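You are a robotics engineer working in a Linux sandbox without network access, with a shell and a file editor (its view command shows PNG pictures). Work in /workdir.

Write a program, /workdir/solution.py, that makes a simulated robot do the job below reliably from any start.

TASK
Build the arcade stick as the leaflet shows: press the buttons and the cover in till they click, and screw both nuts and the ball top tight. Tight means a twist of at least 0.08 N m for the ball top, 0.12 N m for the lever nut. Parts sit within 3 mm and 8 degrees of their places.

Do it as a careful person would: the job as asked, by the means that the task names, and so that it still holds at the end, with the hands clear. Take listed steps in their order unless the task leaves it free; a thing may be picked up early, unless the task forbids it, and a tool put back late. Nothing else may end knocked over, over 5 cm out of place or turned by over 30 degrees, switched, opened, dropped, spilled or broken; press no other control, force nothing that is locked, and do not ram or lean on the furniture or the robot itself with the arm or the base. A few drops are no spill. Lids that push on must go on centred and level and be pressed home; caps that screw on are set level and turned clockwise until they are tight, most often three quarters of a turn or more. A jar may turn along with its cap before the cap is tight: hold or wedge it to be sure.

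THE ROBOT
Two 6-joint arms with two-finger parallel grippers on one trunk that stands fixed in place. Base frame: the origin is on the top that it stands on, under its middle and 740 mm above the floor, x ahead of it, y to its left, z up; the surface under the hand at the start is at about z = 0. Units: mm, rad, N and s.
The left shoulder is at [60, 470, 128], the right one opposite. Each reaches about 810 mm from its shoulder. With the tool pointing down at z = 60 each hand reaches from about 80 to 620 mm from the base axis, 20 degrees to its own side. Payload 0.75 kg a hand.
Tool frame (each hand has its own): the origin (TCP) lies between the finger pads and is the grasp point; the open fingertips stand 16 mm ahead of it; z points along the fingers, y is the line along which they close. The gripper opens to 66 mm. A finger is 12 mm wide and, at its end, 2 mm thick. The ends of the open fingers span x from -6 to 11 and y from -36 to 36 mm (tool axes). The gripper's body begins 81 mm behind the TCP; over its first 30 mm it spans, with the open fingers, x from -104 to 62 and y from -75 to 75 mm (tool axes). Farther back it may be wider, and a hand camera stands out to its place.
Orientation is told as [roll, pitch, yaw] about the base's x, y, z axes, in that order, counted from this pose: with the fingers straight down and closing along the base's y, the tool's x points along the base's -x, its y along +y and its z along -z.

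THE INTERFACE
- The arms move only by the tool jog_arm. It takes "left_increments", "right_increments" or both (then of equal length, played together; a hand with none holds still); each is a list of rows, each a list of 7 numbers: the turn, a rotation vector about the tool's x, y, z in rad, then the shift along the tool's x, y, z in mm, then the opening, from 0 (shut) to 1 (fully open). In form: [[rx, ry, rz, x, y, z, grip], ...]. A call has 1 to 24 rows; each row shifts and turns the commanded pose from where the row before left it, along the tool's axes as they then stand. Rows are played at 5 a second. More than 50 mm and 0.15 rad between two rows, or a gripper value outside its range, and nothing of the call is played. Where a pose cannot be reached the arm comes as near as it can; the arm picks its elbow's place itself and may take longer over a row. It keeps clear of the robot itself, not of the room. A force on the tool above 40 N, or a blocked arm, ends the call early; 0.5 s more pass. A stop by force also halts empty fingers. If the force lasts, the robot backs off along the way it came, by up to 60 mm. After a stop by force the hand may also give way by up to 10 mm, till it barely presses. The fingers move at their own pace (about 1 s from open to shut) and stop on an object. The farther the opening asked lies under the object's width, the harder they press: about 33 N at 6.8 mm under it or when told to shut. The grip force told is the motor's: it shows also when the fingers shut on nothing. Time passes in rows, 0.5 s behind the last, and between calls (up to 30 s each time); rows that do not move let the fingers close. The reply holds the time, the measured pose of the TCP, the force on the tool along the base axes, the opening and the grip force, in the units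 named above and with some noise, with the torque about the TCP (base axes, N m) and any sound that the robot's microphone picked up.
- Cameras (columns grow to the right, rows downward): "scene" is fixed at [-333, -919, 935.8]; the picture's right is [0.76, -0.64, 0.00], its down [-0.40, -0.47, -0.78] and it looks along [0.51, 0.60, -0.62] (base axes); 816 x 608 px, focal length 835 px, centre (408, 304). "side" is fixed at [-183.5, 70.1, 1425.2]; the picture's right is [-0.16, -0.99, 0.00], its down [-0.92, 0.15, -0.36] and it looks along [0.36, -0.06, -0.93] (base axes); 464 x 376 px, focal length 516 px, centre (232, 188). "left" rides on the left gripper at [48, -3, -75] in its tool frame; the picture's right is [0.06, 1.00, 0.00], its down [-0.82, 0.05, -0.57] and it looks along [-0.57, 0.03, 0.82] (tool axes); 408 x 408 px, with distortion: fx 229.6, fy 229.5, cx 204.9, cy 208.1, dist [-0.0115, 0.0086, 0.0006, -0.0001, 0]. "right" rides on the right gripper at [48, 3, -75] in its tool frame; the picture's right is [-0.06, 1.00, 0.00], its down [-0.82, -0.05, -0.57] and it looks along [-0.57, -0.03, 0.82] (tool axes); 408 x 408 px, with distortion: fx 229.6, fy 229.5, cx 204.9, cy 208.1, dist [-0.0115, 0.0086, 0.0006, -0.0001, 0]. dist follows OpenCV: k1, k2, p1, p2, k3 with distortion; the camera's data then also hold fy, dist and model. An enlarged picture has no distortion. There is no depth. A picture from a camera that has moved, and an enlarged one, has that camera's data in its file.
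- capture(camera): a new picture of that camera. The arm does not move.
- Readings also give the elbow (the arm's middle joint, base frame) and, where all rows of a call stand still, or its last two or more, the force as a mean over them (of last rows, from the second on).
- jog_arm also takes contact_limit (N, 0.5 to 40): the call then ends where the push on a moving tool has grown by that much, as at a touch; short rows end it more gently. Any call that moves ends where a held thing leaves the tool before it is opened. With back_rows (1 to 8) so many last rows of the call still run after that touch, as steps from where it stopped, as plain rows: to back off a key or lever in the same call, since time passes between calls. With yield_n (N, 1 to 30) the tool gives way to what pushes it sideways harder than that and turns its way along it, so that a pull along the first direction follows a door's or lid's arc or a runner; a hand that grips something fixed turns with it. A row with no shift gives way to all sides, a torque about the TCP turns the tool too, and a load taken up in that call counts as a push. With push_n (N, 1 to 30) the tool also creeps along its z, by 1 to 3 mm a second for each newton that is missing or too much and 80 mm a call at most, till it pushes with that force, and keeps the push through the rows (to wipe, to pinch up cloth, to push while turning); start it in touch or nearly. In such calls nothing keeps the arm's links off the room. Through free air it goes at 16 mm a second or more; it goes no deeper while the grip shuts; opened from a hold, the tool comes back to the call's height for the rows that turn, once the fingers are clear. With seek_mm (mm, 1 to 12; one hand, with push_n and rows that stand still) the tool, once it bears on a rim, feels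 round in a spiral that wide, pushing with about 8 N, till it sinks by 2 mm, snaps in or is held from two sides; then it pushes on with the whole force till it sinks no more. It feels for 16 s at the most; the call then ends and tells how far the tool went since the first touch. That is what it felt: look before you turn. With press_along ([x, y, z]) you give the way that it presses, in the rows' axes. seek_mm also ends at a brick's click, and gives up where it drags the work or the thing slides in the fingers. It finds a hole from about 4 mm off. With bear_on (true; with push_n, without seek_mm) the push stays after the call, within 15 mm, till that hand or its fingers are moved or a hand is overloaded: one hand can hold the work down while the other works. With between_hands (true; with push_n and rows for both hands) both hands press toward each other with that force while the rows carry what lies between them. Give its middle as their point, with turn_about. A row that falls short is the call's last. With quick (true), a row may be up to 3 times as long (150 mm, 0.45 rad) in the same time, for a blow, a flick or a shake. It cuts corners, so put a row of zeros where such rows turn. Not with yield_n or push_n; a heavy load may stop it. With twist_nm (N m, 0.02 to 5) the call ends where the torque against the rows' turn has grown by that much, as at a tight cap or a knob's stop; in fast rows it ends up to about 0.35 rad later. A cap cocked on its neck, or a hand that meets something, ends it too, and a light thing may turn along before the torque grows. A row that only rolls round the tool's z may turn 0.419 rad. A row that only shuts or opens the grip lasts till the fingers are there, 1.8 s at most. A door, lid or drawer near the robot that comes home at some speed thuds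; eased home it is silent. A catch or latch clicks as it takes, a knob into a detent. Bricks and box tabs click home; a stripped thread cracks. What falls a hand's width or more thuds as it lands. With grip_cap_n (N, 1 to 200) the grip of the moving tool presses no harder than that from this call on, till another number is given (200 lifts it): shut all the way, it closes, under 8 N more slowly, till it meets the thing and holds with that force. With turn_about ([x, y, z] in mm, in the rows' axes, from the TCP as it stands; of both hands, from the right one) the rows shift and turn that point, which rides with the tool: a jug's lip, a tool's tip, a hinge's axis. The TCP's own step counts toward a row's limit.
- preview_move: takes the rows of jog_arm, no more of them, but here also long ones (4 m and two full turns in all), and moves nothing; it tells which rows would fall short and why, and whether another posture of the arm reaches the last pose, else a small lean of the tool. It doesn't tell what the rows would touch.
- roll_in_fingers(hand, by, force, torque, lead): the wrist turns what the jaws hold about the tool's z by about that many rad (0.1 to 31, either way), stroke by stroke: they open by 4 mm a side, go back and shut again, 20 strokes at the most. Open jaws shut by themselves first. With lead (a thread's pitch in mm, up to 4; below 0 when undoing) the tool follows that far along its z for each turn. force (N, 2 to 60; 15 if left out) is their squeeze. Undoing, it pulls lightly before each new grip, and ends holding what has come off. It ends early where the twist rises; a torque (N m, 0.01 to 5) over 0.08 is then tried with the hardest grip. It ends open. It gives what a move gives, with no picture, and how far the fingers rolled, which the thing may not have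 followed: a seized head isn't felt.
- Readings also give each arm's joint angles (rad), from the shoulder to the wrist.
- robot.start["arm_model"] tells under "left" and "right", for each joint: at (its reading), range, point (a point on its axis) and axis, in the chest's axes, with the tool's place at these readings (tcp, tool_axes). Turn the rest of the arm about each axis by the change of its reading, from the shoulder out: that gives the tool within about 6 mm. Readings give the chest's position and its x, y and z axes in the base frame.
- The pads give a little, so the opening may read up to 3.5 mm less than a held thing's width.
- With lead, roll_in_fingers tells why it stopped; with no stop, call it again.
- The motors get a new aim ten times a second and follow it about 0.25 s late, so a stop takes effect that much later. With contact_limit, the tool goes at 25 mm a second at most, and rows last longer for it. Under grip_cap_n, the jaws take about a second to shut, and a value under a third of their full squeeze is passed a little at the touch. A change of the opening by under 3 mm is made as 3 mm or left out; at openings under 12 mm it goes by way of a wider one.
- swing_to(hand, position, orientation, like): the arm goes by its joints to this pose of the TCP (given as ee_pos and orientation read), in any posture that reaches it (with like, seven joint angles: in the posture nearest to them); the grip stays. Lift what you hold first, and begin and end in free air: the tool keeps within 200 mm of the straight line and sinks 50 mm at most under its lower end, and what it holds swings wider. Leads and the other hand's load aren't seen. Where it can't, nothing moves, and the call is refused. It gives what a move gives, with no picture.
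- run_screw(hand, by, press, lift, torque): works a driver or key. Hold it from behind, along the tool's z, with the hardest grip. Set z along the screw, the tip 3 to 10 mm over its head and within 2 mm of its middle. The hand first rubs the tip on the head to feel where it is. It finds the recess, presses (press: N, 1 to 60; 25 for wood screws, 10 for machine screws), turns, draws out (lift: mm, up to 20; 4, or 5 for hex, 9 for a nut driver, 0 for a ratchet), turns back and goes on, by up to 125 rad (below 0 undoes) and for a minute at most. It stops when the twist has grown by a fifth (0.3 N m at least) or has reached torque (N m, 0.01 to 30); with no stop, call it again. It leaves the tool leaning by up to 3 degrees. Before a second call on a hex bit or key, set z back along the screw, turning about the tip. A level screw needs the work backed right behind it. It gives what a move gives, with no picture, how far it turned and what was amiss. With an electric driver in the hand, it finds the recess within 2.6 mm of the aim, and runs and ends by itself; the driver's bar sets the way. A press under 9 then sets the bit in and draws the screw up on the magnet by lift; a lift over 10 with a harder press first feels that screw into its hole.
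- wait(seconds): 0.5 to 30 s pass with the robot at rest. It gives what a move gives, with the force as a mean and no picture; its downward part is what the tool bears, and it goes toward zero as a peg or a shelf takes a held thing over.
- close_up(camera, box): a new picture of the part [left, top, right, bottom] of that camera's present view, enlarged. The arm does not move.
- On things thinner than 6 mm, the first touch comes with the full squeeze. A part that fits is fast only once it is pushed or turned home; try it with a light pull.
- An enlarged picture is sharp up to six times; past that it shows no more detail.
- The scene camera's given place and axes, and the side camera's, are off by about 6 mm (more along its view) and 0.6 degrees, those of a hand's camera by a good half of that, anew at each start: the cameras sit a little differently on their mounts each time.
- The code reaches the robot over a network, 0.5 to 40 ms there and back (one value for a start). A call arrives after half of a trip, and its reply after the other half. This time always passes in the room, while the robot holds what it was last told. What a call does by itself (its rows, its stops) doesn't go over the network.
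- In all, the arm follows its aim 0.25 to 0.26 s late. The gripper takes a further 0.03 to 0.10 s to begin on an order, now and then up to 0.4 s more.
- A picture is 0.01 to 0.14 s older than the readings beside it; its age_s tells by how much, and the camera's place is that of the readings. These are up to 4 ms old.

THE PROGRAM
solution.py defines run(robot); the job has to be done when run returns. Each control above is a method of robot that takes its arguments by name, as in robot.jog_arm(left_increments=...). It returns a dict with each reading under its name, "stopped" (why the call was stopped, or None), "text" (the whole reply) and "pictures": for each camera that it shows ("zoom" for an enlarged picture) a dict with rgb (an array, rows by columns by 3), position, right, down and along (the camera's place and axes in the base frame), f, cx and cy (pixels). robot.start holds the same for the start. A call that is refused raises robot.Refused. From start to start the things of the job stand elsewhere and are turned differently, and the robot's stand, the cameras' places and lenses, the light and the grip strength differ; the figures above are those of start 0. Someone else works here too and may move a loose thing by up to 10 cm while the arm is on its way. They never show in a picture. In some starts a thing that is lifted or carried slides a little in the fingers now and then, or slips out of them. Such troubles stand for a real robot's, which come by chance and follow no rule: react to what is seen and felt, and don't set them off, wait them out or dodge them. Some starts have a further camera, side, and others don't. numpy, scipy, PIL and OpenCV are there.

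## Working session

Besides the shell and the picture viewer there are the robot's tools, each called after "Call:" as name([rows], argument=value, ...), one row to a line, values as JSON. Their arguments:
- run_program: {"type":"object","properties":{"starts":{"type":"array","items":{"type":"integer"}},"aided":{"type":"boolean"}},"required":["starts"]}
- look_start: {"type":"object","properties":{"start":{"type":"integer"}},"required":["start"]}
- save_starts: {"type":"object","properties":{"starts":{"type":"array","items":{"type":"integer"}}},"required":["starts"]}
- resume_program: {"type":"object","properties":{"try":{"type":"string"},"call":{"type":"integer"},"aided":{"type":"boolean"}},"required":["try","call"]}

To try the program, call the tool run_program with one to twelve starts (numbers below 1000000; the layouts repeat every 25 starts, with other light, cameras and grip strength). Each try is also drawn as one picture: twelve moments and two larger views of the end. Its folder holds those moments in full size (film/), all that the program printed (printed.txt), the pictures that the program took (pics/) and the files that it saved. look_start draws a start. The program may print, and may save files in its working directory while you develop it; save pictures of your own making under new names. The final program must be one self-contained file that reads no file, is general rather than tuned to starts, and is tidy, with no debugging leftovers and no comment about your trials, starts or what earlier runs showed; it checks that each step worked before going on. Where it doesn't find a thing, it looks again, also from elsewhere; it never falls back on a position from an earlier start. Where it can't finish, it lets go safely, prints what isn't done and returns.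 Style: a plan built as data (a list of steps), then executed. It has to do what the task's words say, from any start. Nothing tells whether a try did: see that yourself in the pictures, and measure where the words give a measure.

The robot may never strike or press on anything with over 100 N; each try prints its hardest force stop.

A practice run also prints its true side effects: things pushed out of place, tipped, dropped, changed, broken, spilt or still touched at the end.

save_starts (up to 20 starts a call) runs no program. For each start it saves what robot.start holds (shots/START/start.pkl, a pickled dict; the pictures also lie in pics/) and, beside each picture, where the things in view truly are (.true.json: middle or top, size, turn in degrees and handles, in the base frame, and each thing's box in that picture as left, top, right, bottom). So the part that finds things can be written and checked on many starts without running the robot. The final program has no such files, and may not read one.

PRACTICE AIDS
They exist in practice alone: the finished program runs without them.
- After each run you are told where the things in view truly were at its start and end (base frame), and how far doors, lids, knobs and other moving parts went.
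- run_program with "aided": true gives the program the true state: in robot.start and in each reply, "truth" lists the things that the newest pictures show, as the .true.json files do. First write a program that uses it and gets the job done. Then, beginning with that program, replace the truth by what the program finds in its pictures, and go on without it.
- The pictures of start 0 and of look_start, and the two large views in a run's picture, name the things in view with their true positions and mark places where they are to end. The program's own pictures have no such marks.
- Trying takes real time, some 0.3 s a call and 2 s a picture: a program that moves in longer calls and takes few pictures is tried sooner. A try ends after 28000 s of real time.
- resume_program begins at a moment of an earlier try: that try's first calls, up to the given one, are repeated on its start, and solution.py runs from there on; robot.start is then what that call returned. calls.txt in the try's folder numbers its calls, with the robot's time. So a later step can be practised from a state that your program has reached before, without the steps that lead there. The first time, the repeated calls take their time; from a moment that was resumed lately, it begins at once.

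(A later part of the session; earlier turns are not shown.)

```bash
cd /workdir && cat src/d_hand.py src/e_room.py
```

```text
# ---------------------------------------------------------------- arms

LIVE_JOINTS = [0, 1, 3, 4, 5, 6]
JOINT_MARGINS = np.array([0.06, 0.06, 0.25, 0.06, 0.06, 0.06])
JOINT_STIFFNESS = 1000 * np.array([43, 265, 227, 10, 37, 10])
ELBOW_ROOM = 500.0
ROLL_STEP = 0.41
FULL_OPENING = 66.0
TIP = 16.0
FOCAL, PICTURE_SIZE = 230.0, 408
FINGER = np.array([[13.3, 13.54, -10], [8.4, 1.52, TIP], [8.4, 0, TIP], [-1.5, -0.11, 15.8], [-12.7, 3.0, -15]])
FINGER_SHADOW = np.array([[20.4, 40, -42], [13.4, 13.6, -10], [8.4, 1.6, TIP], [8.4, 0, TIP], [-1.6, -0.1, TIP],
                          [-27.6, 7, -57], [-16.6, 40, -57]])
CAMERA_MOUNTS = {side: pose(turn((0, 0, k * 3.43 * DEG)) @ turn((0, -35.08 * DEG, 0)) @ turn((0, 0, 90 * DEG)), (47.9, k * 2.85, z))
                 for side, k, z in (("left", -1, -75.1), ("right", 1, -73.6))}


def finger(outline, width, side):
    return (outline + (0, width / 2, 0)) * (1, side, 1)


def eased(rows):
    """Shares of a move, row by row, that start and end it gently."""
    speeds = np.convolve(np.ones(max(int(rows + 1), 3)), (1, 2, 1))
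    return np.cumsum(speeds) / speeds.sum()


def box_skin(low, high, step):
    grid = np.stack(np.meshgrid(*[np.linspace(a, b, int((b - a) / step) + 2) for a, b in zip(low, high)]), -1).reshape(-1, 3)
    return grid[((grid == low) | (grid == high)).any(1)]


GRIPPER_BODY = np.vstack([box_skin(low, high, 22) for low, high in (
    ((-34, -76, -102), (28, 76, -73)), ((20, -22, -97), (62, 22, -73)),
    ((-112, -27, -137), (-34, 27, -95)), ((-40, -30, -220), (30, 30, -137)))])


def gripper_skin(width):
    """Points on the gripper, in the tool's frame, with the room that each is to keep."""
    rows = []
    for z in (16, 12, 8, 3, -3, -10, -20, -32, -45, -58, -72):
        back, front = np.interp(z, (-50, -15, 16), (-26, -12.7, -1.5)), np.interp(z, (-50, -10, 16), (27, 13.3, 8.4))
        inner, outer = 0.1 * (TIP - z), np.interp(z, (-45, -10, 16), (29, 13.5, 1.5))
        rows += [(x, k * (width / 2 + y), z, 0.04 * (TIP - z)) for k in (-1, 1) for y in (inner, outer)
                 for x in np.linspace(back, front, 3 if z > -5 else 5)]
    return np.vstack([rows, np.c_[GRIPPER_BODY, np.full(len(GRIPPER_BODY), 7.0)]])


class Chain:
    """The kinematics of an arm as its motors read it."""

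    def __init__(self, model, chest):
        self.at = np.array(model["at"])[LIVE_JOINTS]
        self.limits = np.array(model["range"])[LIVE_JOINTS]
        self.points = carry(chest, model["point"])[LIVE_JOINTS]
        self.axes = unit(np.array(model["axis"])[LIVE_JOINTS] @ chest[:3, :3].T)
        self.tool = chest @ from_axes(model["tool_axes"], model["tcp"])
        self.shoulder = self.points[1]

    def frames(self, joints):
        """The tool's pose, and a point on the axis of each joint with that axis."""
        rotation, origin = np.eye(3), np.zeros(3)
        points, axes = [], []
        for point, axis, angle in zip(self.points, self.axes, joints - self.at):
            points.append(rotation @ point + origin)
            axes.append(rotation @ axis)
            rotation = rotation @ turn(axis * angle)
            origin = points[-1] - rotation @ point
        return pose(rotation, origin) @ self.tool, np.array(points), np.array(axes)

    def forward(self, joints):
        return self.frames(joints)[0]

    def jacobian(self, joints):
        tool, points, axes = self.frames(joints)
        return tool, np.vstack([np.cross(axes, tool[:3, 3] - points).T, axes.T])

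    def bearing(self, position):
        return np.arctan2(*(position - self.shoulder)[1::-1])

    def solve(self, goal, seed=None):
        """The joint angles for a pose, or None where the arm does not reach it."""
        if seed is None:
            seed = self.at.copy()
            seed[0] += self.axes[0, 2] * wrap(self.bearing(goal[:3, 3]) - self.bearing(self.tool[:3, 3]))
            tool, _, axes = self.frames(seed)
            seed[5] = wrap(seed[5] + axes[5, 2] * wrap(yaw_of(goal) - yaw_of(tool)))
        joints = np.array(seed, float)
        scale = np.array([1, 1, 1, 200, 200, 200.0])
        for _ in range(30):
            tool, slope = self.jacobian(joints)
            miss = scale * np.r_[goal[:3, 3] - tool[:3, 3], turn_of(goal[:3, :3] @ tool[:3, :3].T)]
            if length(miss) < 0.003:
                return joints
            slope = slope * scale[:, None]
            step = np.linalg.solve(slope.T @ slope + np.eye(6), slope.T @ miss)
            joints += step * min(1, 0.4 / np.abs(step).max())
        return None

    def load(self, joints):
        """How heavily the arm's weight bears on the shoulder."""
        _, points, axes = self.frames(joints)
        outward = np.cross(axes[1], UP)
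        return (0.75 * (points[2] - points[1]) + 1.35 * (points[4] - points[1])) @ outward / 300


class Hand:
    """An arm with its gripper and camera.  Poses are true ones, as far as the calibration tells."""

    ERROR_SPREAD = np.r_[np.array([1, 1, 1.5, 3, 3, 3]) * DEG, 2, 2, 2, 0.3 * DEG, 0.3 * DEG, 0.01 * DEG,
                         4, 4, 4, np.full(3, 0.4 * DEG), 0.1 * DEG]

    def __init__(self, robot, side):
        start = robot.start
        self.robot, self.side, self.sign = robot, side, 1 if side == "left" else -1
        self.chain = Chain(start["arm_model"][side], from_axes(start["chest axes"], start["chest position"]))
        self.snaps = 0
        self.read(start)
        self.told_mount = CAMERA_MOUNTS[side]
        self.errors = np.zeros(len(self.ERROR_SPREAD))
        self.command = None
        self.grip = 1.0
        self.way = np.zeros(6)
        self.learnt = np.zeros((2, 6))
        self.held = None

    # what the readings mean

    def read(self, reply):
        self.reply = reply
        told = pose(Rotation.from_euler("xyz", self.reading("orientation")).as_matrix() @ DOWN, self.reading("ee_pos"))
        rough = np.array(self.reading("joint angles"))[LIVE_JOINTS]
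        fine = self.chain.solve(told, rough)
        self.joints = rough if fine is None else fine
        self.width = self.reading("width")
        self.snaps += any(line.startswith("heard") and "snap" in line for line in reply.get("text", "").splitlines())
        return reply

    def reading(self, name):
        return self.reply[f"{self.side}_{name}"]

    def bias(self, joints):
        return self.errors[:6] + np.eye(6)[1] * self.errors[18] * self.chain.load(joints)

    @property
    def base(self):
        foot = shift(*self.chain.shoulder)
        return foot @ twist(self.errors[6:12]) @ inverse(foot)

    @property
    def mount(self):
        return self.told_mount @ twist(self.errors[12:18])

    def pose_at(self, joints):
        return self.base @ self.chain.forward(joints + self.bias(joints))

    @property
    def pose(self):
        return self.pose_at(self.joints)

    def joints_for(self, goal, seed=None):
        true = self.chain.solve(inverse(self.base) @ goal, None if seed is None else seed + self.errors[:6])
        return None if true is None else true - self.bias(true)

    def allows(self, joints):
        """Whether a posture keeps off the joints' stops and the elbow off the room beside the bench."""
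        low, high = self.chain.limits.T
        return bool((joints > low + JOINT_MARGINS).all() and (joints < high - 0.06).all()
                    and abs(self.chain.frames(joints)[1][2, 1]) < ELBOW_ROOM)

    def reach(self, goal, seed=None):
        joints = self.joints_for(goal, seed)
        return joints if joints is not None and self.allows(joints) else None

    def reach_near(self, goal):
        """A posture for a pose that may give way toward the middle of the arm's range."""
        outward = (goal[:3, 3] - self.chain.shoulder) * (1, 1, 0)
        way = unit(outward) * np.sign(400 - length(outward))
        for distance in range(0, 200, 15):
            joints = self.reach(shift(*way * distance) @ goal)
            if joints is not None:
                return joints
        return None

    def skin(self, postures, width, load=None):
        """Points on the arm, its gripper and its load in these postures, with the room that each is to keep."""
        on_tool = gripper_skin(width)
        if load is not None:
            points = carry(load.pose, load.kind.form.skin)
            on_tool = np.vstack([on_tool, np.c_[points, np.zeros(len(points))]])
        rows = []
        for joints in postures:
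            tool, points, _ = self.chain.frames(joints + self.bias(joints))
            forearm = np.linspace(points[4], points[2], 8)
            rows += [np.c_[carry(self.base @ tool, on_tool[:, :3]), on_tool[:, 3]], np.c_[forearm, np.full(8, 45.0)]]
        rows = np.vstack(rows)
        return rows[:, :3], rows[:, 3]

    # seeing

    def look_at(self, place, radius):
        """An enlarged picture of what lies within a radius of a place."""
        point = carry(inverse(self.pose @ self.mount), place)
        half = int(np.clip(radius * FOCAL * length(point) / point[2] ** 2, 34, PICTURE_SIZE / 2))
        left, top = np.clip(FOCAL * point[:2] / point[2] + PICTURE_SIZE / 2 - half, 0, PICTURE_SIZE - 2 * half).astype(int).tolist()
        return self.look([left, top, left + 2 * half, top + 2 * half])

    def look(self, box=None):
        if box is None:
            return self.view_of(self.robot.capture(camera=self.side)["pictures"][self.side])
        return self.view_of(self.robot.close_up(camera=self.side, box=box)["pictures"]["zoom"])

    def view_of(self, picture):
        view = View(picture)
        joints = self.chain.solve(view.told @ inverse(self.told_mount), self.joints)
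        view.joints = self.joints = self.joints if joints is None else joints
        view.pose = self.pose @ self.mount
        margin = (1.0 if self.errors.any() else 7.0) * view.focal[0] / 100
        for side in (-1, 1):
            view.cover(carry(inverse(self.mount), finger(FINGER_SHADOW, self.width, side)), margin)
        view.free[:2] = view.free[-2:] = view.free[:, :2] = view.free[:, -2:] = 0
        return view

    def find_fingers(self, view):
        """Fits the outline of the open fingers, which tells how the camera sits on the gripper."""
        rows = []
        for side in (-1, 1):
            corners = finger(FINGER, self.width, side)[::side]
            rows += [stroke(a, b, 0.7) for a, b in zip(corners, corners[1:])]
        rows = with_contrast(np.vstack(rows), LIGHTER)
        bare = copy(view)
        bare.free = np.ones_like(view.free)
        prior, sigma = inverse(self.told_mount), (4, 4, 4, 0.5 * DEG, 0.5 * DEG, 0.5 * DEG)
        fits = [fit_edges(bare, lambda seen: rows[bare.shows(carry(seen, rows[:, :3]))], prior, sigma,
                          (12, 8, 5, 3, 2, 1.5), prior @ shift(x, y, 0)) for x in (-5, 0, 5) for y in (-5, 0, 5)]
        return max(fits, key=lambda fit: fit.matched)

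    # moving

    def lag(self, joints, way):
        """How far each joint stays from its command when it last moved the given way (+1 or -1)."""
        load = self.chain.load(joints)
        sag = np.array([0, 5 + 8 * load, 5, 0, 1.5, 0])
        friction = np.array([2.7, 7.5 + 4.8 * abs(load), 9, 3.5, 4.5, 4.3])
        learnt = self.learnt[0] * (1 - way) / 2 + self.learnt[1] * (1 + way) / 2
        return (sag - way * friction) / 1000 + learnt

    def anchor(self):
        """Gives the arm a command that is known, without moving it; only in free air."""
        self.way = np.zeros(6)
        command = self.chain.forward(self.joints - self.lag(self.joints, self.way))
        self.read(self.robot.swing_to(hand=self.side, position=command[:3, 3].tolist(), like=self.reading("joint angles"),
                                      orientation=Rotation.from_matrix(command[:3, :3] @ DOWN).as_euler("xyz").tolist()))
        self.command = command

    def jog(self, rows, **options):
        stopped = self.read(self.robot.jog_arm(**{self.side + "_increments": rows}, **options))["stopped"]
        if stopped:
            self.command = None
            raise Trouble(f"the {self.side} hand was stopped: {stopped}")

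    def send(self, commands):
        """Plays commanded joint angles, a row each."""
        rows = []
        for joints in commands:
            goal = self.chain.forward(joints)
            step = twist_of(inverse(self.command) @ goal)
            count = int(max(length(step[:3]) / 48, length(step[3:]) / 0.145)) + 1
            start = self.command
            for k in range(1, count + 1):
                between = start @ twist(step * k / count)
                row = twist_of(inverse(self.command) @ between)
                rows.append([*row[3:].tolist(), *row[:3].tolist(), self.grip])
                self.command = between
        for first in range(0, len(rows), 24):
            self.jog(rows[first:first + 24])

    def follow(self, path):
        """Leads the joints through a path of readings, making up for their sag and friction."""
        if self.command is None:
            self.anchor()
        path = np.array([self.joints] + list(path))
        commands = []
        for k, joints in enumerate(path):
            change = path[min(k + 2, len(path) - 1)] - path[max(k - 2, 0)]
            self.way = np.where(np.abs(change) > 0.0007, np.sign(change), self.way if k else 0)
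            commands.append(joints - self.lag(joints, self.way))
        self.send(commands)

    def route(self, goal, start=None, pace=35.0):
        """Joint angles on the way to goal joint angles, along an arc round the shoulder."""
        start = self.joints if start is None else start
        ends = np.array([self.chain.forward(joints)[:3, 3] for joints in (start, goal)])
        bearings = np.unwrap([self.chain.bearing(end) for end in ends])
        radii = length((ends - self.chain.shoulder)[:, :2])
        size = max(length(ends[1] - ends[0]) / pace, np.abs(goal - start).max() / 0.11)
        path = []
        for t in eased(size)[:-1]:
            seed = start + t * (goal - start)
            bearing, radius, z = (a + t * (b - a) for a, b in (bearings, radii, ends[:, 2]))
            x, y = self.chain.shoulder[:2] + radius * np.array([np.cos(bearing), np.sin(bearing)])
            joints = self.chain.solve(pose(self.chain.forward(seed)[:3, :3], (x, y, z)), seed)
            path.append(seed if joints is None else joints)
        return path + [goal]

    def line(self, goal, pace, start=None):
        """Joint angles on the straight way to a pose."""
        path = [self.joints if start is None else start]
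        here = self.pose_at(path[0])
        step = twist_of(inverse(here) @ goal)
        for t in eased(max(length(step[:3]) / pace, length(step[3:]) / 0.1)):
            path.append(self.joints_for(here @ twist(step * t), path[-1]))
            if path[-1] is None:
                raise Trouble(f"the {self.side} hand cannot reach there")
        return path[1:]

    def go(self, path):
        """Follows a path through free air, and corrects the lag of the joints by how far they miss its end."""
        self.follow(path)
        for row, way in enumerate((-1, 1)):
            self.learnt[row] += 0.3 * np.clip(self.joints - path[-1], -0.008, 0.008) * (self.way == way)

    def rise(self, height, pace=14.0):
        self.follow(self.line(raised(self.pose, height), pace))

    def miss(self, goal):
        return self.pose[:3, 3] - goal[:3, 3]

    def settle(self, goal, tolerance, pace=12.0, weights=(1, 1, 0.4)):
        """Goes straight to a pose and makes up for what the joints' friction leaves."""
        for _ in range(4):
            self.go(self.line(goal, pace))
            if length(self.miss(goal) * weights) < tolerance:
                break

    def push(self, start, end):
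        """Bears straight down on what the tool touches, with a force that grows from start to end."""
        joints = self.joints
        per_newton = -self.chain.jacobian(joints)[1][2] / JOINT_STIFFNESS
        self.way = np.sign(per_newton) * (np.abs(per_newton) > 1e-4)
        hold = joints - self.lag(joints, self.way)
        self.send([hold + force * per_newton for force in np.linspace(start, end, 4)])

    def strokes(self, rows, opening, place):
        """Turns what is between the fingers clockwise in strokes of so many rows, and keeps the tool at a place.

        Gives the angle turned, and ends holding the thing.
        """
        wide = opening / FULL_OPENING
        stroke = ([[0, 0, 0, 0, 0, 0, wide]] + [[0, 0, -ROLL_STEP, 0, 0, 0, wide]] * rows
                  + [[0, 0, 0, 0, 0, 0, 0]] + [[0, 0, ROLL_STEP, 0, 0, 0, 0]] * rows + [[0, 0, 0, 0, 0, 0, 0]])
        count = 24 // len(stroke)
        nudge = np.clip(0.6 * carry(inverse(self.pose), place), -2, 2)
        self.command, self.grip = self.command @ shift(*nudge), 0.0
        self.jog([[0, 0, 0, *nudge.tolist(), 0]] + stroke * count)
        return count * rows * ROLL_STEP

    def relax(self):
        """Takes the make-up for friction out of the command, so that the arm does not creep on."""
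        self.way = np.zeros(6)
        self.send([self.joints - self.lag(self.joints, self.way)])

    def set_opening(self, width, **options):
        self.grip = float(np.clip(width / FULL_OPENING, 0, 1))
        self.jog([[0, 0, 0, 0, 0, 0, self.grip]], **options)


def calibrate(hands, fingers, sightings, case):
    """Finds the arms' errors and the case's pose that best explain the sightings of both."""
    def root(fit, shift_floor, turn_floor, scale):
        floor = np.diag(np.repeat([shift_floor, turn_floor], 3) ** 2)
        spread_ = np.linalg.inv(fit.weight + np.diag([1e-3] * 3 + [10] * 3)) * scale ** 2 + floor
        return np.linalg.cholesky(np.linalg.inv(spread_)).T

    finger_roots = [root(fingers[hand], 0.1, 0.1 * DEG, 1.0) for hand in hands]
    case_roots = [root(fit, 0.35, 0.1 * DEG, 1.5) for _, _, fit in sightings]
    size = len(Hand.ERROR_SPREAD)

    def apply(values):
        for k, hand in enumerate(hands):
            hand.errors = values[3 + k * size:3 + (k + 1) * size] * Hand.ERROR_SPREAD
        return case @ level(10 * values[0], 10 * values[1], 0, 3 * DEG * values[2])

    def misses(values):
        placed = apply(values)
        rows = [values[:3] / 5, values[3:]]
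        rows += [scale @ twist_of(inverse(fingers[hand].seen) @ inverse(hand.mount))
                 for hand, scale in zip(hands, finger_roots)]
        for (hand, joints, fit), scale in zip(sightings, case_roots):
            miss = scale @ twist_of(inverse(hand.pose_at(joints) @ hand.mount @ fit.seen) @ placed)
            rows.append(miss / (1 + miss @ miss / 100) ** 0.25)
        return np.concatenate(rows)

    first = np.concatenate([np.zeros(3)] + [hand.errors / Hand.ERROR_SPREAD for hand in hands])
    return apply(least_squares(misses, first, method="lm", xtol=1e-4, ftol=1e-4).x)


# ---------------------------------------------------------------- the room

BENCH_AREA = np.array([-30.0, -640.0, 700.0, 660.0])
CASE_AREA = level(270, 0, CASE_HEIGHT, -90 * DEG)
TRAY_FLOOR, TRAY_RIM = 4.0, 14.0
TRAY_SIZES = {1: (278, 232), -1: (278, 214)}
LEAFLET_FOOT = Prism(190, 420, 0, 6)
LEAFLET_SHEET = pose(turn((0, 25 * DEG, 0)), (-95, 0, 0)), [Prism(60, 420, 0, 300, 0, 30)]
UNDER_THE_MAT = Prism(4000, 4000, -100, -8)
ROBOT_SOLIDS = [cylinder(104, 0, 75), Prism(80, 110, 0, 170, 20), cylinder(70, 0, 1500)] + [
    solid for y in (470, -470) for solid in (Prism(204, 204, 0, 22, 55, 60, y), cylinder(135, 0, 165, 60, y))]


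def tray_solids(wide, deep):
    return [Prism(wide, deep, -20, -4)] + [
        solid for k in (-0.5, 0.5) for solid in (Prism(7, deep + 2, 0, TRAY_RIM, 0, k * (wide - 5)),
                                                 Prism(wide + 2, 7, 0, TRAY_RIM, 0, 0, k * (deep - 5)))]


def find_on_mat(mat, xs, ys, size, area):
    """The pose of the rectangle of this size, its middle within an area, that best explains a gap in the mat."""
    half = int(length(np.array(size)) / 4) + 8
    x, y = np.meshgrid(*[2.0 * np.arange(-half, half + 1)] * 2)
    inside = np.outer((ys > area[1]) & (ys < area[3]), (xs > area[0]) & (xs < area[2]))
    best = []
    for yaw in np.arange(-20, 20.1, 0.5) * DEG:
        apart = Prism(*size, -99, 99).distance(carry(level(0, 0, 0, -yaw), np.dstack([x, y, 0 * x])))
        kernel = np.float32(apart * np.exp(-0.5 * (apart / 4) ** 2))
        _, score, _, (i, j) = cv2.minMaxLoc(cv2.filter2D(mat, -1, kernel, borderType=cv2.BORDER_CONSTANT) * inside)
        best.append((score, xs[i], ys[j], 0, yaw))
    return level(*max(best)[1:])


class Room:
    """What stands on and round the bench."""

    def __init__(self):
        self.case = CASE_AREA
        self.trays = []     # pairs of a pose and solids
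        self.leaflet = None
        self.walls = []
        self.loose = []
        self.fitted = []    # their poses are given on the case

    def map_furniture(self, views):
        """Finds the trays, the leaflet and the walls where no picture shows the green mat."""
        xs, ys = np.arange(-60, 780, 2.0), np.arange(-700, 720, 2.0)
        green = np.full((len(ys), len(xs)), -9, np.float32)
        for view in views:
            pixels, known = flatten(view, inverse(view.pose), xs, ys)
            green = np.maximum(green, np.where(known > 0, view.sample(view.tones, pixels) @ np.float32([0, -0.25, 1]), -9))
        low, high = np.percentile(green[green > -9], (15, 75))
        mat = np.float32(np.clip(2 * (green - low) / (high - low) - 1, -0.7, 0.7) * (green > -9))
        self.trays = [(find_on_mat(mat, xs, ys, size, (200, side * 300 - 110, 400, side * 300 + 110)), tray_solids(*size))
                      for side, size in TRAY_SIZES.items()]
        self.leaflet = find_on_mat(mat, xs, ys, (LEAFLET_FOOT.wide, LEAFLET_FOOT.deep), (480, -130, 680, 130))
        far, left = xs[np.cumsum(mat[np.abs(np.abs(ys) - 400) < 100].sum(0) * (xs > 550)).argmax()], \
            ys[np.cumsum(mat[:, np.abs(xs - 400) < 200].sum(1) * (ys > 480)).argmax()]
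        self.walls = [Prism(400, 4000, 0, 2000, 0, far + 200), Prism(4000, 400, 0, 2000, 0, 0, left + 200)]

    def floor(self, place):
        on_tray = any(solids[0].distance(carry(inverse(tray), (*place[:2], -10))) < -2 for tray, solids in self.trays)
        return TRAY_FLOOR if on_tray else 0.0

    def parts(self, kind):
        return [thing for thing in self.loose if thing.kind is kind]

    def on_case(self):
        return [(thing.pose, thing.kind.form.solids) for thing in self.fitted]

    def furniture(self):
        bodies = [(np.eye(4), ROBOT_SOLIDS + self.walls), (np.eye(4), [UNDER_THE_MAT]), (self.case, CASE_SOLIDS)]
        if self.leaflet is not None:
            bodies += [(self.leaflet, [LEAFLET_FOOT]), (self.leaflet @ LEAFLET_SHEET[0], LEAFLET_SHEET[1])]
        return bodies + [(self.case @ place, solids) for place, solids in self.on_case()]

    def obstacles(self, apart_from=None):
        return self.furniture() + self.trays + [(thing.pose, thing.kind.form.solids) for thing in self.loose
                                                if thing is not apart_from]

    def in_sight(self, eye, place):
        ray = place + np.arange(0, 300, 3.0)[:, None] * unit(eye - place)
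        return clearance(self.furniture(), ray[ray[:, 2] < eye[2]], 0.0) > 0

    def add(self, view, things):
        """Enters sightings in the map; of two at one place the surer one stays."""
        for thing in things:
            thing.pose = level(*thing.place[:2], self.floor(thing.place), yaw_of(thing.pose))
            rivals = [other for other in self.loose if thing.overlaps(other)]
            if (self.in_sight(view.pose[:3, 3], thing.place + UP * min(thing.kind.form.height, 30))
                    and all(thing.merit > other.merit for other in rivals)):
                self.loose = [other for other in self.loose if other not in rivals] + [thing]


def clearance(bodies, points, margins):
    """How far, up to 25 mm, points keep from the bodies beyond their margins."""
    margins = np.broadcast_to(margins, len(points))
    least = 25.0
    for place, solids in bodies:
        local = carry(inverse(place), points)
        near = ((local[:, 2] - margins < max(solid.high for solid in solids) + least)
                & (np.hypot(local[:, 0], local[:, 1]) - margins < max(solid.extent for solid in solids) + least))
        if near.any():
            least = min(least, (distance_to(solids, local[near]) - margins[near]).min())
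    return least
```

```bash
cd /workdir && cat src/f_bench.py src/g_skills.py
```

```text
# ---------------------------------------------------------------- getting about

WIDE_SEARCH, NEAR_SEARCH = (8, 6, 6, 4, 4, 3, 2, 1.5, 1.2), (4, 3, 2, 1.5, 1.2)
# Looks of the left hand, mirrored for the right: aim (x, y), yaw and pitch in degrees, distance.
CALIBRATION_LOOKS = [((0, 30), 0, 0, 290), ((-10, -20), 45, 0, 220), ((20, 80), 0, 0, 170),
                     ((-20, 40), -50, 28, 310), ((0, 50), -95, 32, 320), ((10, 50), -130, 20, 260),
                     ((-10, -10), -140, 0, 230), ((20, -30), -70, 0, 190), ((-20, 60), -90, -8, 200)]
SURVEY_LOOKS = [((300, 70), -90, 0, 390), ((80, 270), -170, 20, 390), ((300, 240), -90, 0, 390),
                ((550, 340), 0, 8, 390), ((330, 410), 90, 0, 390)]
SURVEY_BOXES = [None, [0, 0, 208, 208], [200, 0, 408, 208]]


def sight_pose(target, yaw, pitch, distance, angle=10 * DEG):
    """The tool's pose that shows a target at a distance, this far off the fingers' direction."""
    sight = np.array([48 - distance * np.sin(angle), 0, distance * np.cos(angle) - 75])
    return tool_pose(target, yaw, pitch) @ shift(*-sight)


def square(place, reach):
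    return np.r_[np.maximum(place[:2] - reach, BENCH_AREA[:2]), np.minimum(place[:2] + reach, BENCH_AREA[2:])]


class Rig:
    """Both hands in the room: calibration, free moves and the survey."""

    def __init__(self, robot):
        self.hands = [Hand(robot, side) for side in ("left", "right")]
        self.room = Room()

    def other(self, hand):
        return self.hands[hand is self.hands[0]]

    def gap(self, hand, postures, width, load=None, apart_from=None):
        return clearance(self.room.obstacles(apart_from), *hand.skin(postures, width, load))

    def ways(self, hand, goal):
        """Paths to a posture, the plainest first."""
        def over(joints, height):
            here = hand.pose_at(joints)
            return joints if here[2, 3] >= height else hand.reach(raised(here, height - here[2, 3]), joints)

        ends = hand.joints, goal
        yield [goal]
        for height in (120, 150, 190):
            yield [over(joints, height) for joints in ends] + [goal]
        for x, y, height in ((330, 330, 170), (300, 230, 200), (380, 400, 230)):
            hubs = [hand.reach(pose(hand.pose_at(joints)[:3, :3], (x, hand.sign * y, height)), joints) for joints in ends]
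            yield [over(ends[0], 120)] + hubs + [over(goal, 120), goal]

    def travel(self, hand, goal):
        """Moves a hand to a posture, round whatever stands in the way."""
        if goal is None:
            raise Trouble(f"the {hand.side} hand cannot reach there")
        enough = min(15.0, self.gap(hand, [hand.joints, goal], hand.width, hand.held) - 1)
        best = (-np.inf, None)
        for stops in self.ways(hand, goal):
            path = [hand.joints]
            for stop in stops:
                if stop is not None and np.abs(stop - path[-1]).max() > 1e-4:
                    path += hand.route(stop, path[-1])
            halves = [(a + b) / 2 for a, b in zip(path, path[1:])]
            best = max(best, (self.gap(hand, path + halves, hand.width, hand.held), path), key=lambda entry: entry[0])
            if best[0] >= enough:
                break
        if best[0] < min(enough, 0.0):
            raise Trouble(f"the {hand.side} hand finds no free way")
        hand.go(best[1][1:] or [goal])

    def park(self, hand):
        aside = tool_pose((330, hand.sign * 400, 240), 0)
        if length(hand.miss(aside)) > 30:
            self.travel(hand, hand.reach(aside))

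    def take_turn(self, hand):
        self.park(self.other(hand))

    def sight_case(self, view, reach, turns):
        trials = search_case(view, inverse(view.pose) @ self.room.case, reach, np.arange(-turns, turns + 1, 2.5) * DEG)
        fits = [fit_case(view, trial, (30, 30, 30, 0.1, 0.1, 0.1), WIDE_SEARCH, self.room.fitted) for trial in trials[:3]]
        best = max(fits, key=lambda fit: fit.matched)
        return best if best.share > 0.6 and best.matched > 150 else None

    def calibrate(self):
        room, sightings = self.room, []
        fingers = {hand: hand.find_fingers(hand.look()) for hand in self.hands}
        for hand in self.hands:
            self.take_turn(hand)
            for (x, y), yaw, pitch, distance in CALIBRATION_LOOKS:
                aim = room.case[:3, 3] + (x, hand.sign * y, 0)
                self.travel(hand, hand.reach_near(sight_pose(aim, hand.sign * yaw * DEG, pitch * DEG, distance)))
                view = hand.look()
                known = sum(seen_by is hand for seen_by, _, _ in sightings)
                fit = self.sight_case(view, *((30, 5) if known else (110, 20)))
                if fit:
                    sightings.append((hand, view.joints, fit))
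                    if len(sightings) == 1:
                        seen = view.pose @ fit.seen
                        room.case = level(*seen[:2, 3], CASE_HEIGHT, yaw_of(seen))
                    if known in (0, 3):
                        room.case = calibrate(self.hands, fingers, sightings, room.case)
            if sum(seen_by is hand for seen_by, _, _ in sightings) < 4:
                raise Trouble(f"the {hand.side} camera does not find the case")
        room.case = calibrate(self.hands, fingers, sightings, room.case)

    def survey(self, hands):
        views = []
        for hand in hands:
            self.take_turn(hand)
            for (x, y), yaw, pitch, distance in SURVEY_LOOKS:
                aim = np.array([x, hand.sign * y, 0])
                self.travel(hand, hand.reach_near(sight_pose(aim, hand.sign * yaw * DEG, pitch * DEG, distance)))
                views += [hand.look(box) for box in SURVEY_BOXES]
        if self.room.leaflet is None:
            self.room.map_furniture(views[::len(SURVEY_BOXES)])
        for view in views:
            self.room.add(view, detect(view, KINDS, square(view.pose[:3, 3], 400)))


# ---------------------------------------------------------------- picking parts up and putting them down

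PAD_MIDDLE = 3.4
STANDOFF = 70.0
AHEAD_BOX = [84, 10, 324, 250]
PITCHES = np.array([0, 12, -12, 22, -22, 32, -30, 40]) * DEG
PITCH_COST = 1 / (4 * DEG)


@dataclass
class Grasp:
    hand: Hand
    thing: Thing
    on_part: np.ndarray
    opening: float
    cost: float


def shortfall(gap):
    return np.inf if gap < 0.5 else 12 / gap + max(0.0, 6 - gap)


def cheapest(entries):
    return min(entries, key=lambda entry: entry[0], default=(np.inf, None))


def loose_sigma(form, lean):
    return 4, 4, 4, lean, lean, 3 * DEG if form.symmetry else 1e-4


class Handler(Rig):
    """Finds loose parts, takes them, and sets them down."""

    def grasp(self, hand, thing, on_part, pitch):
        """What speaks against taking a part in this way where it stands."""
        tool, width = thing.pose @ on_part, thing.kind.form.grip_width
        joints = hand.reach(tool)
        before = None if joints is None else hand.reach(tool @ shift(0, 0, -STANDOFF), joints)
        if before is None or abs(joints[5]) > 2.7:
            return Grasp(hand, thing, on_part, width, np.inf)
        postures = [joints + t * (before - joints) for t in (0, 0.15, 0.3, 0.6, 1)]
        cost, opening = shortfall(self.gap(hand, postures, width + 12, apart_from=thing)), width + 12
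        if cost > 3:
            cost, opening = min((cost, opening), (3 + shortfall(self.gap(hand, postures, width + 7, apart_from=thing)), width + 7))
        return Grasp(hand, thing, on_part, opening, cost + abs(pitch) * PITCH_COST + 0.4 * abs(joints[5]))

    def grasps(self, hand, thing, pitch):
        """The few best ways for a hand to take a part with its fingers leaning by a pitch."""
        if length((thing.place - hand.chain.shoulder)[:2]) > 620 + 200 * np.sin(abs(pitch)):
            return []
        form = thing.kind.form
        found = [self.grasp(hand, thing, form.grasp(yaw, pitch), pitch) for yaw in form.grip_yaws]
        return sorted((grasp for grasp in found if grasp.cost < np.inf), key=lambda grasp: grasp.cost)[:2]

    def placing(self, hand, form, in_hand, seat, turns, heights, roll=0.0):
        """The best turn of a part on a seat, as a cost and the part's pose.

        in_hand is the part's pose in the tool's frame; the fingers have to be free at the two heights
        over the seat, and on the way through a clockwise roll.
        """
        found = []
        inward = unit((self.room.case[:3, 3] - seat[:3, 3]) * (1, 1, 0))
        for yaw in turns:
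            placed = seat @ level(0, 0, 0, yaw)
            tools = [raised(placed, height) @ inverse(in_hand) for height in heights]
            tools += [raised(placed @ level(0, 0, 0, -t * roll), heights[0]) @ inverse(in_hand)
                      for t in np.linspace(0, 1, int(roll / 0.4) + 1)[1:]]
            postures = [hand.reach(tools[0])]
            while postures[-1] is not None and len(postures) < len(tools):
                postures.append(hand.reach(tools[len(postures)], postures[-1]))
            if postures[-1] is not None and max(abs(joints[5]) for joints in postures) < 2.85:
                cost = shortfall(self.gap(hand, postures, form.grip_width + 6) + 2)
                found.append((cost + 1.5 * (1 - tools[0][:3, 0] @ inward) + 0.3 * abs(postures[0][5]), placed))
        return cheapest(found)

    def measure(self, view, thing, reach):
        """The pose in which a loose part stands."""
        form, prior = thing.kind.form, inverse(view.pose) @ thing.pose
        fit = fit_form(view, form, prior, loose_sigma(form, 0.4 * DEG), reach)
        note("  raw", twist_of(inverse(prior) @ fit.seen)[:3], fit.matched, fit.tried)
        seen = view.pose @ weigh(form, fit.seen, prior, (5, 5, 1.2))
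        return level(*seen[:3, 3], yaw_of(seen))

    def sight_again(self, view, thing):
        """Renews the map round a part from a close look; gives the part where it still stands there."""
        room, area = self.room, square(thing.place, 60 + thing.kind.form.radius)
        room.loose.remove(thing)
        room.add(view, detect(view, [thing.kind], area, 0.5) + detect(view, [kind for kind in KINDS if kind is not thing.kind], area))
        for found in room.loose:
            if found.kind is thing.kind and length(found.place - thing.place) < 14:
                period = thing.kind.form.symmetry
                found.pose = level(*found.place, yaw_of(thing.pose) + (period and wrap(yaw_of(found.pose) - yaw_of(thing.pose), period)))
                return found
        return None

    def look_round(self, place, kind):
        """Looks at the surroundings of a place from several sides, till one more part of a kind shows."""
        known = len(self.room.parts(kind))
        hand = min(self.hands, key=lambda hand: length(place - hand.chain.shoulder))
        self.take_turn(hand)
        hand.grip = 1.0
        for side in (0, 90, -90):
            yaw = hand.chain.bearing(place) + side * DEG
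            self.travel(hand, hand.reach_near(sight_pose(place, yaw, 0, 320, 16 * DEG)))
            view = hand.look_at(place, 135)
            self.room.add(view, detect(view, KINDS, square(place, 170)))
            if len(self.room.parts(kind)) > known:
                return

    def pick(self, grasp):
        hand, form = grasp.hand, grasp.thing.kind.form
        self.take_turn(hand)
        hand.grip = 1.0
        self.travel(hand, hand.reach(grasp.thing.pose @ grasp.on_part @ shift(0, 0, -STANDOFF)))
        view = hand.look(AHEAD_BOX)
        thing = self.sight_again(view, grasp.thing)
        if thing is None:
            self.look_round(grasp.thing.place, grasp.thing.kind)
            raise Trouble(f"the {grasp.thing.kind.name} is no longer where it was")
        if self.grasp(hand, thing, grasp.on_part, 0).cost > grasp.cost + 6:
            raise Trouble(f"something is in the way of the {thing.kind.name}")
        thing.pose = self.measure(view, thing, 1.5)
        note("found", thing.place, grasp.thing.place, thing.score)
        hand.grip = grasp.opening / FULL_OPENING
        hand.go(hand.line(thing.pose @ grasp.on_part @ shift(0, 0, -26), 14))
        view = hand.look(AHEAD_BOX)
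        thing.pose = self.measure(view, thing, 1.5)
        if likeness(view, form, inverse(view.pose) @ thing.pose, 0.2) < 0.4:
            raise Trouble(f"the {thing.kind.name} has moved")
        tool = thing.pose @ grasp.on_part
        hand.settle(tool, 1.4, 7.0, (1, 1, 0.8))
        if length(hand.miss(tool)) > 3.5:
            raise Trouble(f"the fingers do not get round the {thing.kind.name}")
        hand.set_opening(0, grip_cap_n=200)
        note("width", hand.width, hand.miss(tool), hand.reading("force"))
        hand.held = Thing(thing.kind, inverse(hand.pose) @ thing.pose)
        self.room.loose.remove(thing)
        self.feel(hand, (0.8, 3.0, 0.8))
        hand.rise(45)

    def feel(self, hand, doubt):
        """Measures how the part sits in the fingers; doubt is how far it may have shifted, along the tool's axes."""
        held = hand.held
        form = held.kind.form
        if not -4.5 < hand.width - form.grip_width < 1.5:
            raise Trouble(f"the {held.kind.name} is not between the fingers")
        view = hand.look(AHEAD_BOX)
        prior = inverse(hand.mount) @ held.pose
        fit, tipped = (fit_form(view, form, prior, loose_sigma(form, lean), 2.0) for lean in (0.1 * DEG, 4 * DEG))
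        change = twist_of(inverse(prior) @ tipped.seen)
        note("  tipped ", change[:3], change[3:] / DEG, tipped.matched, tipped.tried)
        if tipped.share > 1.15 * fit.share:
            fit = tipped
        change = twist_of(inverse(held.pose) @ hand.mount @ fit.seen)
        note("  in hand", held.pose[:3, :3] @ change[:3], change[3:] / DEG, fit.matched, fit.tried, "w", hand.width)
        held.pose = hand.mount @ weigh(form, fit.seen, prior, doubt, inverse(hand.mount))
        note("held", held.place)

    def let_go(self, hand, rise):
        hand.set_opening(hand.held.kind.form.grip_width + 7)
        hand.held = None
        hand.go(hand.line(hand.pose @ shift(0, 0, -rise), 9))

    def free_spots(self, radius, near):
        """Flat, empty places on the bench, those nearest to a place first."""
        circle = np.vstack([spots(2 * radius * k / 4, 0) for k in range(1, 5)] + [ring(2 * radius, 0).rim(0, 6)[:, :3]])
        grid = np.array([(x, y, 0.0) for x in range(100, 520, 20) for y in range(-400, 401, 20)])
        for spot in grid[np.argsort(length(grid - near))]:
            spot = spot + UP * self.room.floor(spot)
            if clearance(self.room.obstacles(), circle + spot + UP * 1.0, 0.0) > 2:
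                yield level(*spot)

    def put_down(self, hand, taker):
        """Sets the held part down where the taker can take it with its fingers straight down."""
        held = hand.held
        form = held.kind.form
        near = np.array([330.0, 60 * (hand.sign + taker.sign) + 100 * (hand is taker) * hand.sign, 0])
        for spot in islice(self.free_spots(form.radius + 22, near), 40):
            cost, placed = self.placing(hand, form, held.pose, spot, np.arange(0, 360, 30) * DEG, (0, 40))
            if cost < 10 and any(grasp.cost < 6 for grasp in self.grasps(taker, Thing(held.kind, placed), 0)):
                break
        else:
            raise Trouble(f"there is no room to set the {held.kind.name} down")
        self.travel(hand, hand.reach(raised(placed, 40) @ inverse(held.pose)))
        self.feel(hand, (0.5, 0.5, 0.5))
        hand.follow(hand.line(raised(placed, -2) @ inverse(held.pose), 7))
        place = (hand.pose @ held.pose)[:3, 3]
        self.room.loose.append(Thing(held.kind, level(*place[:2], placed[2, 3], yaw_of(placed))))
        self.let_go(hand, 45)
```

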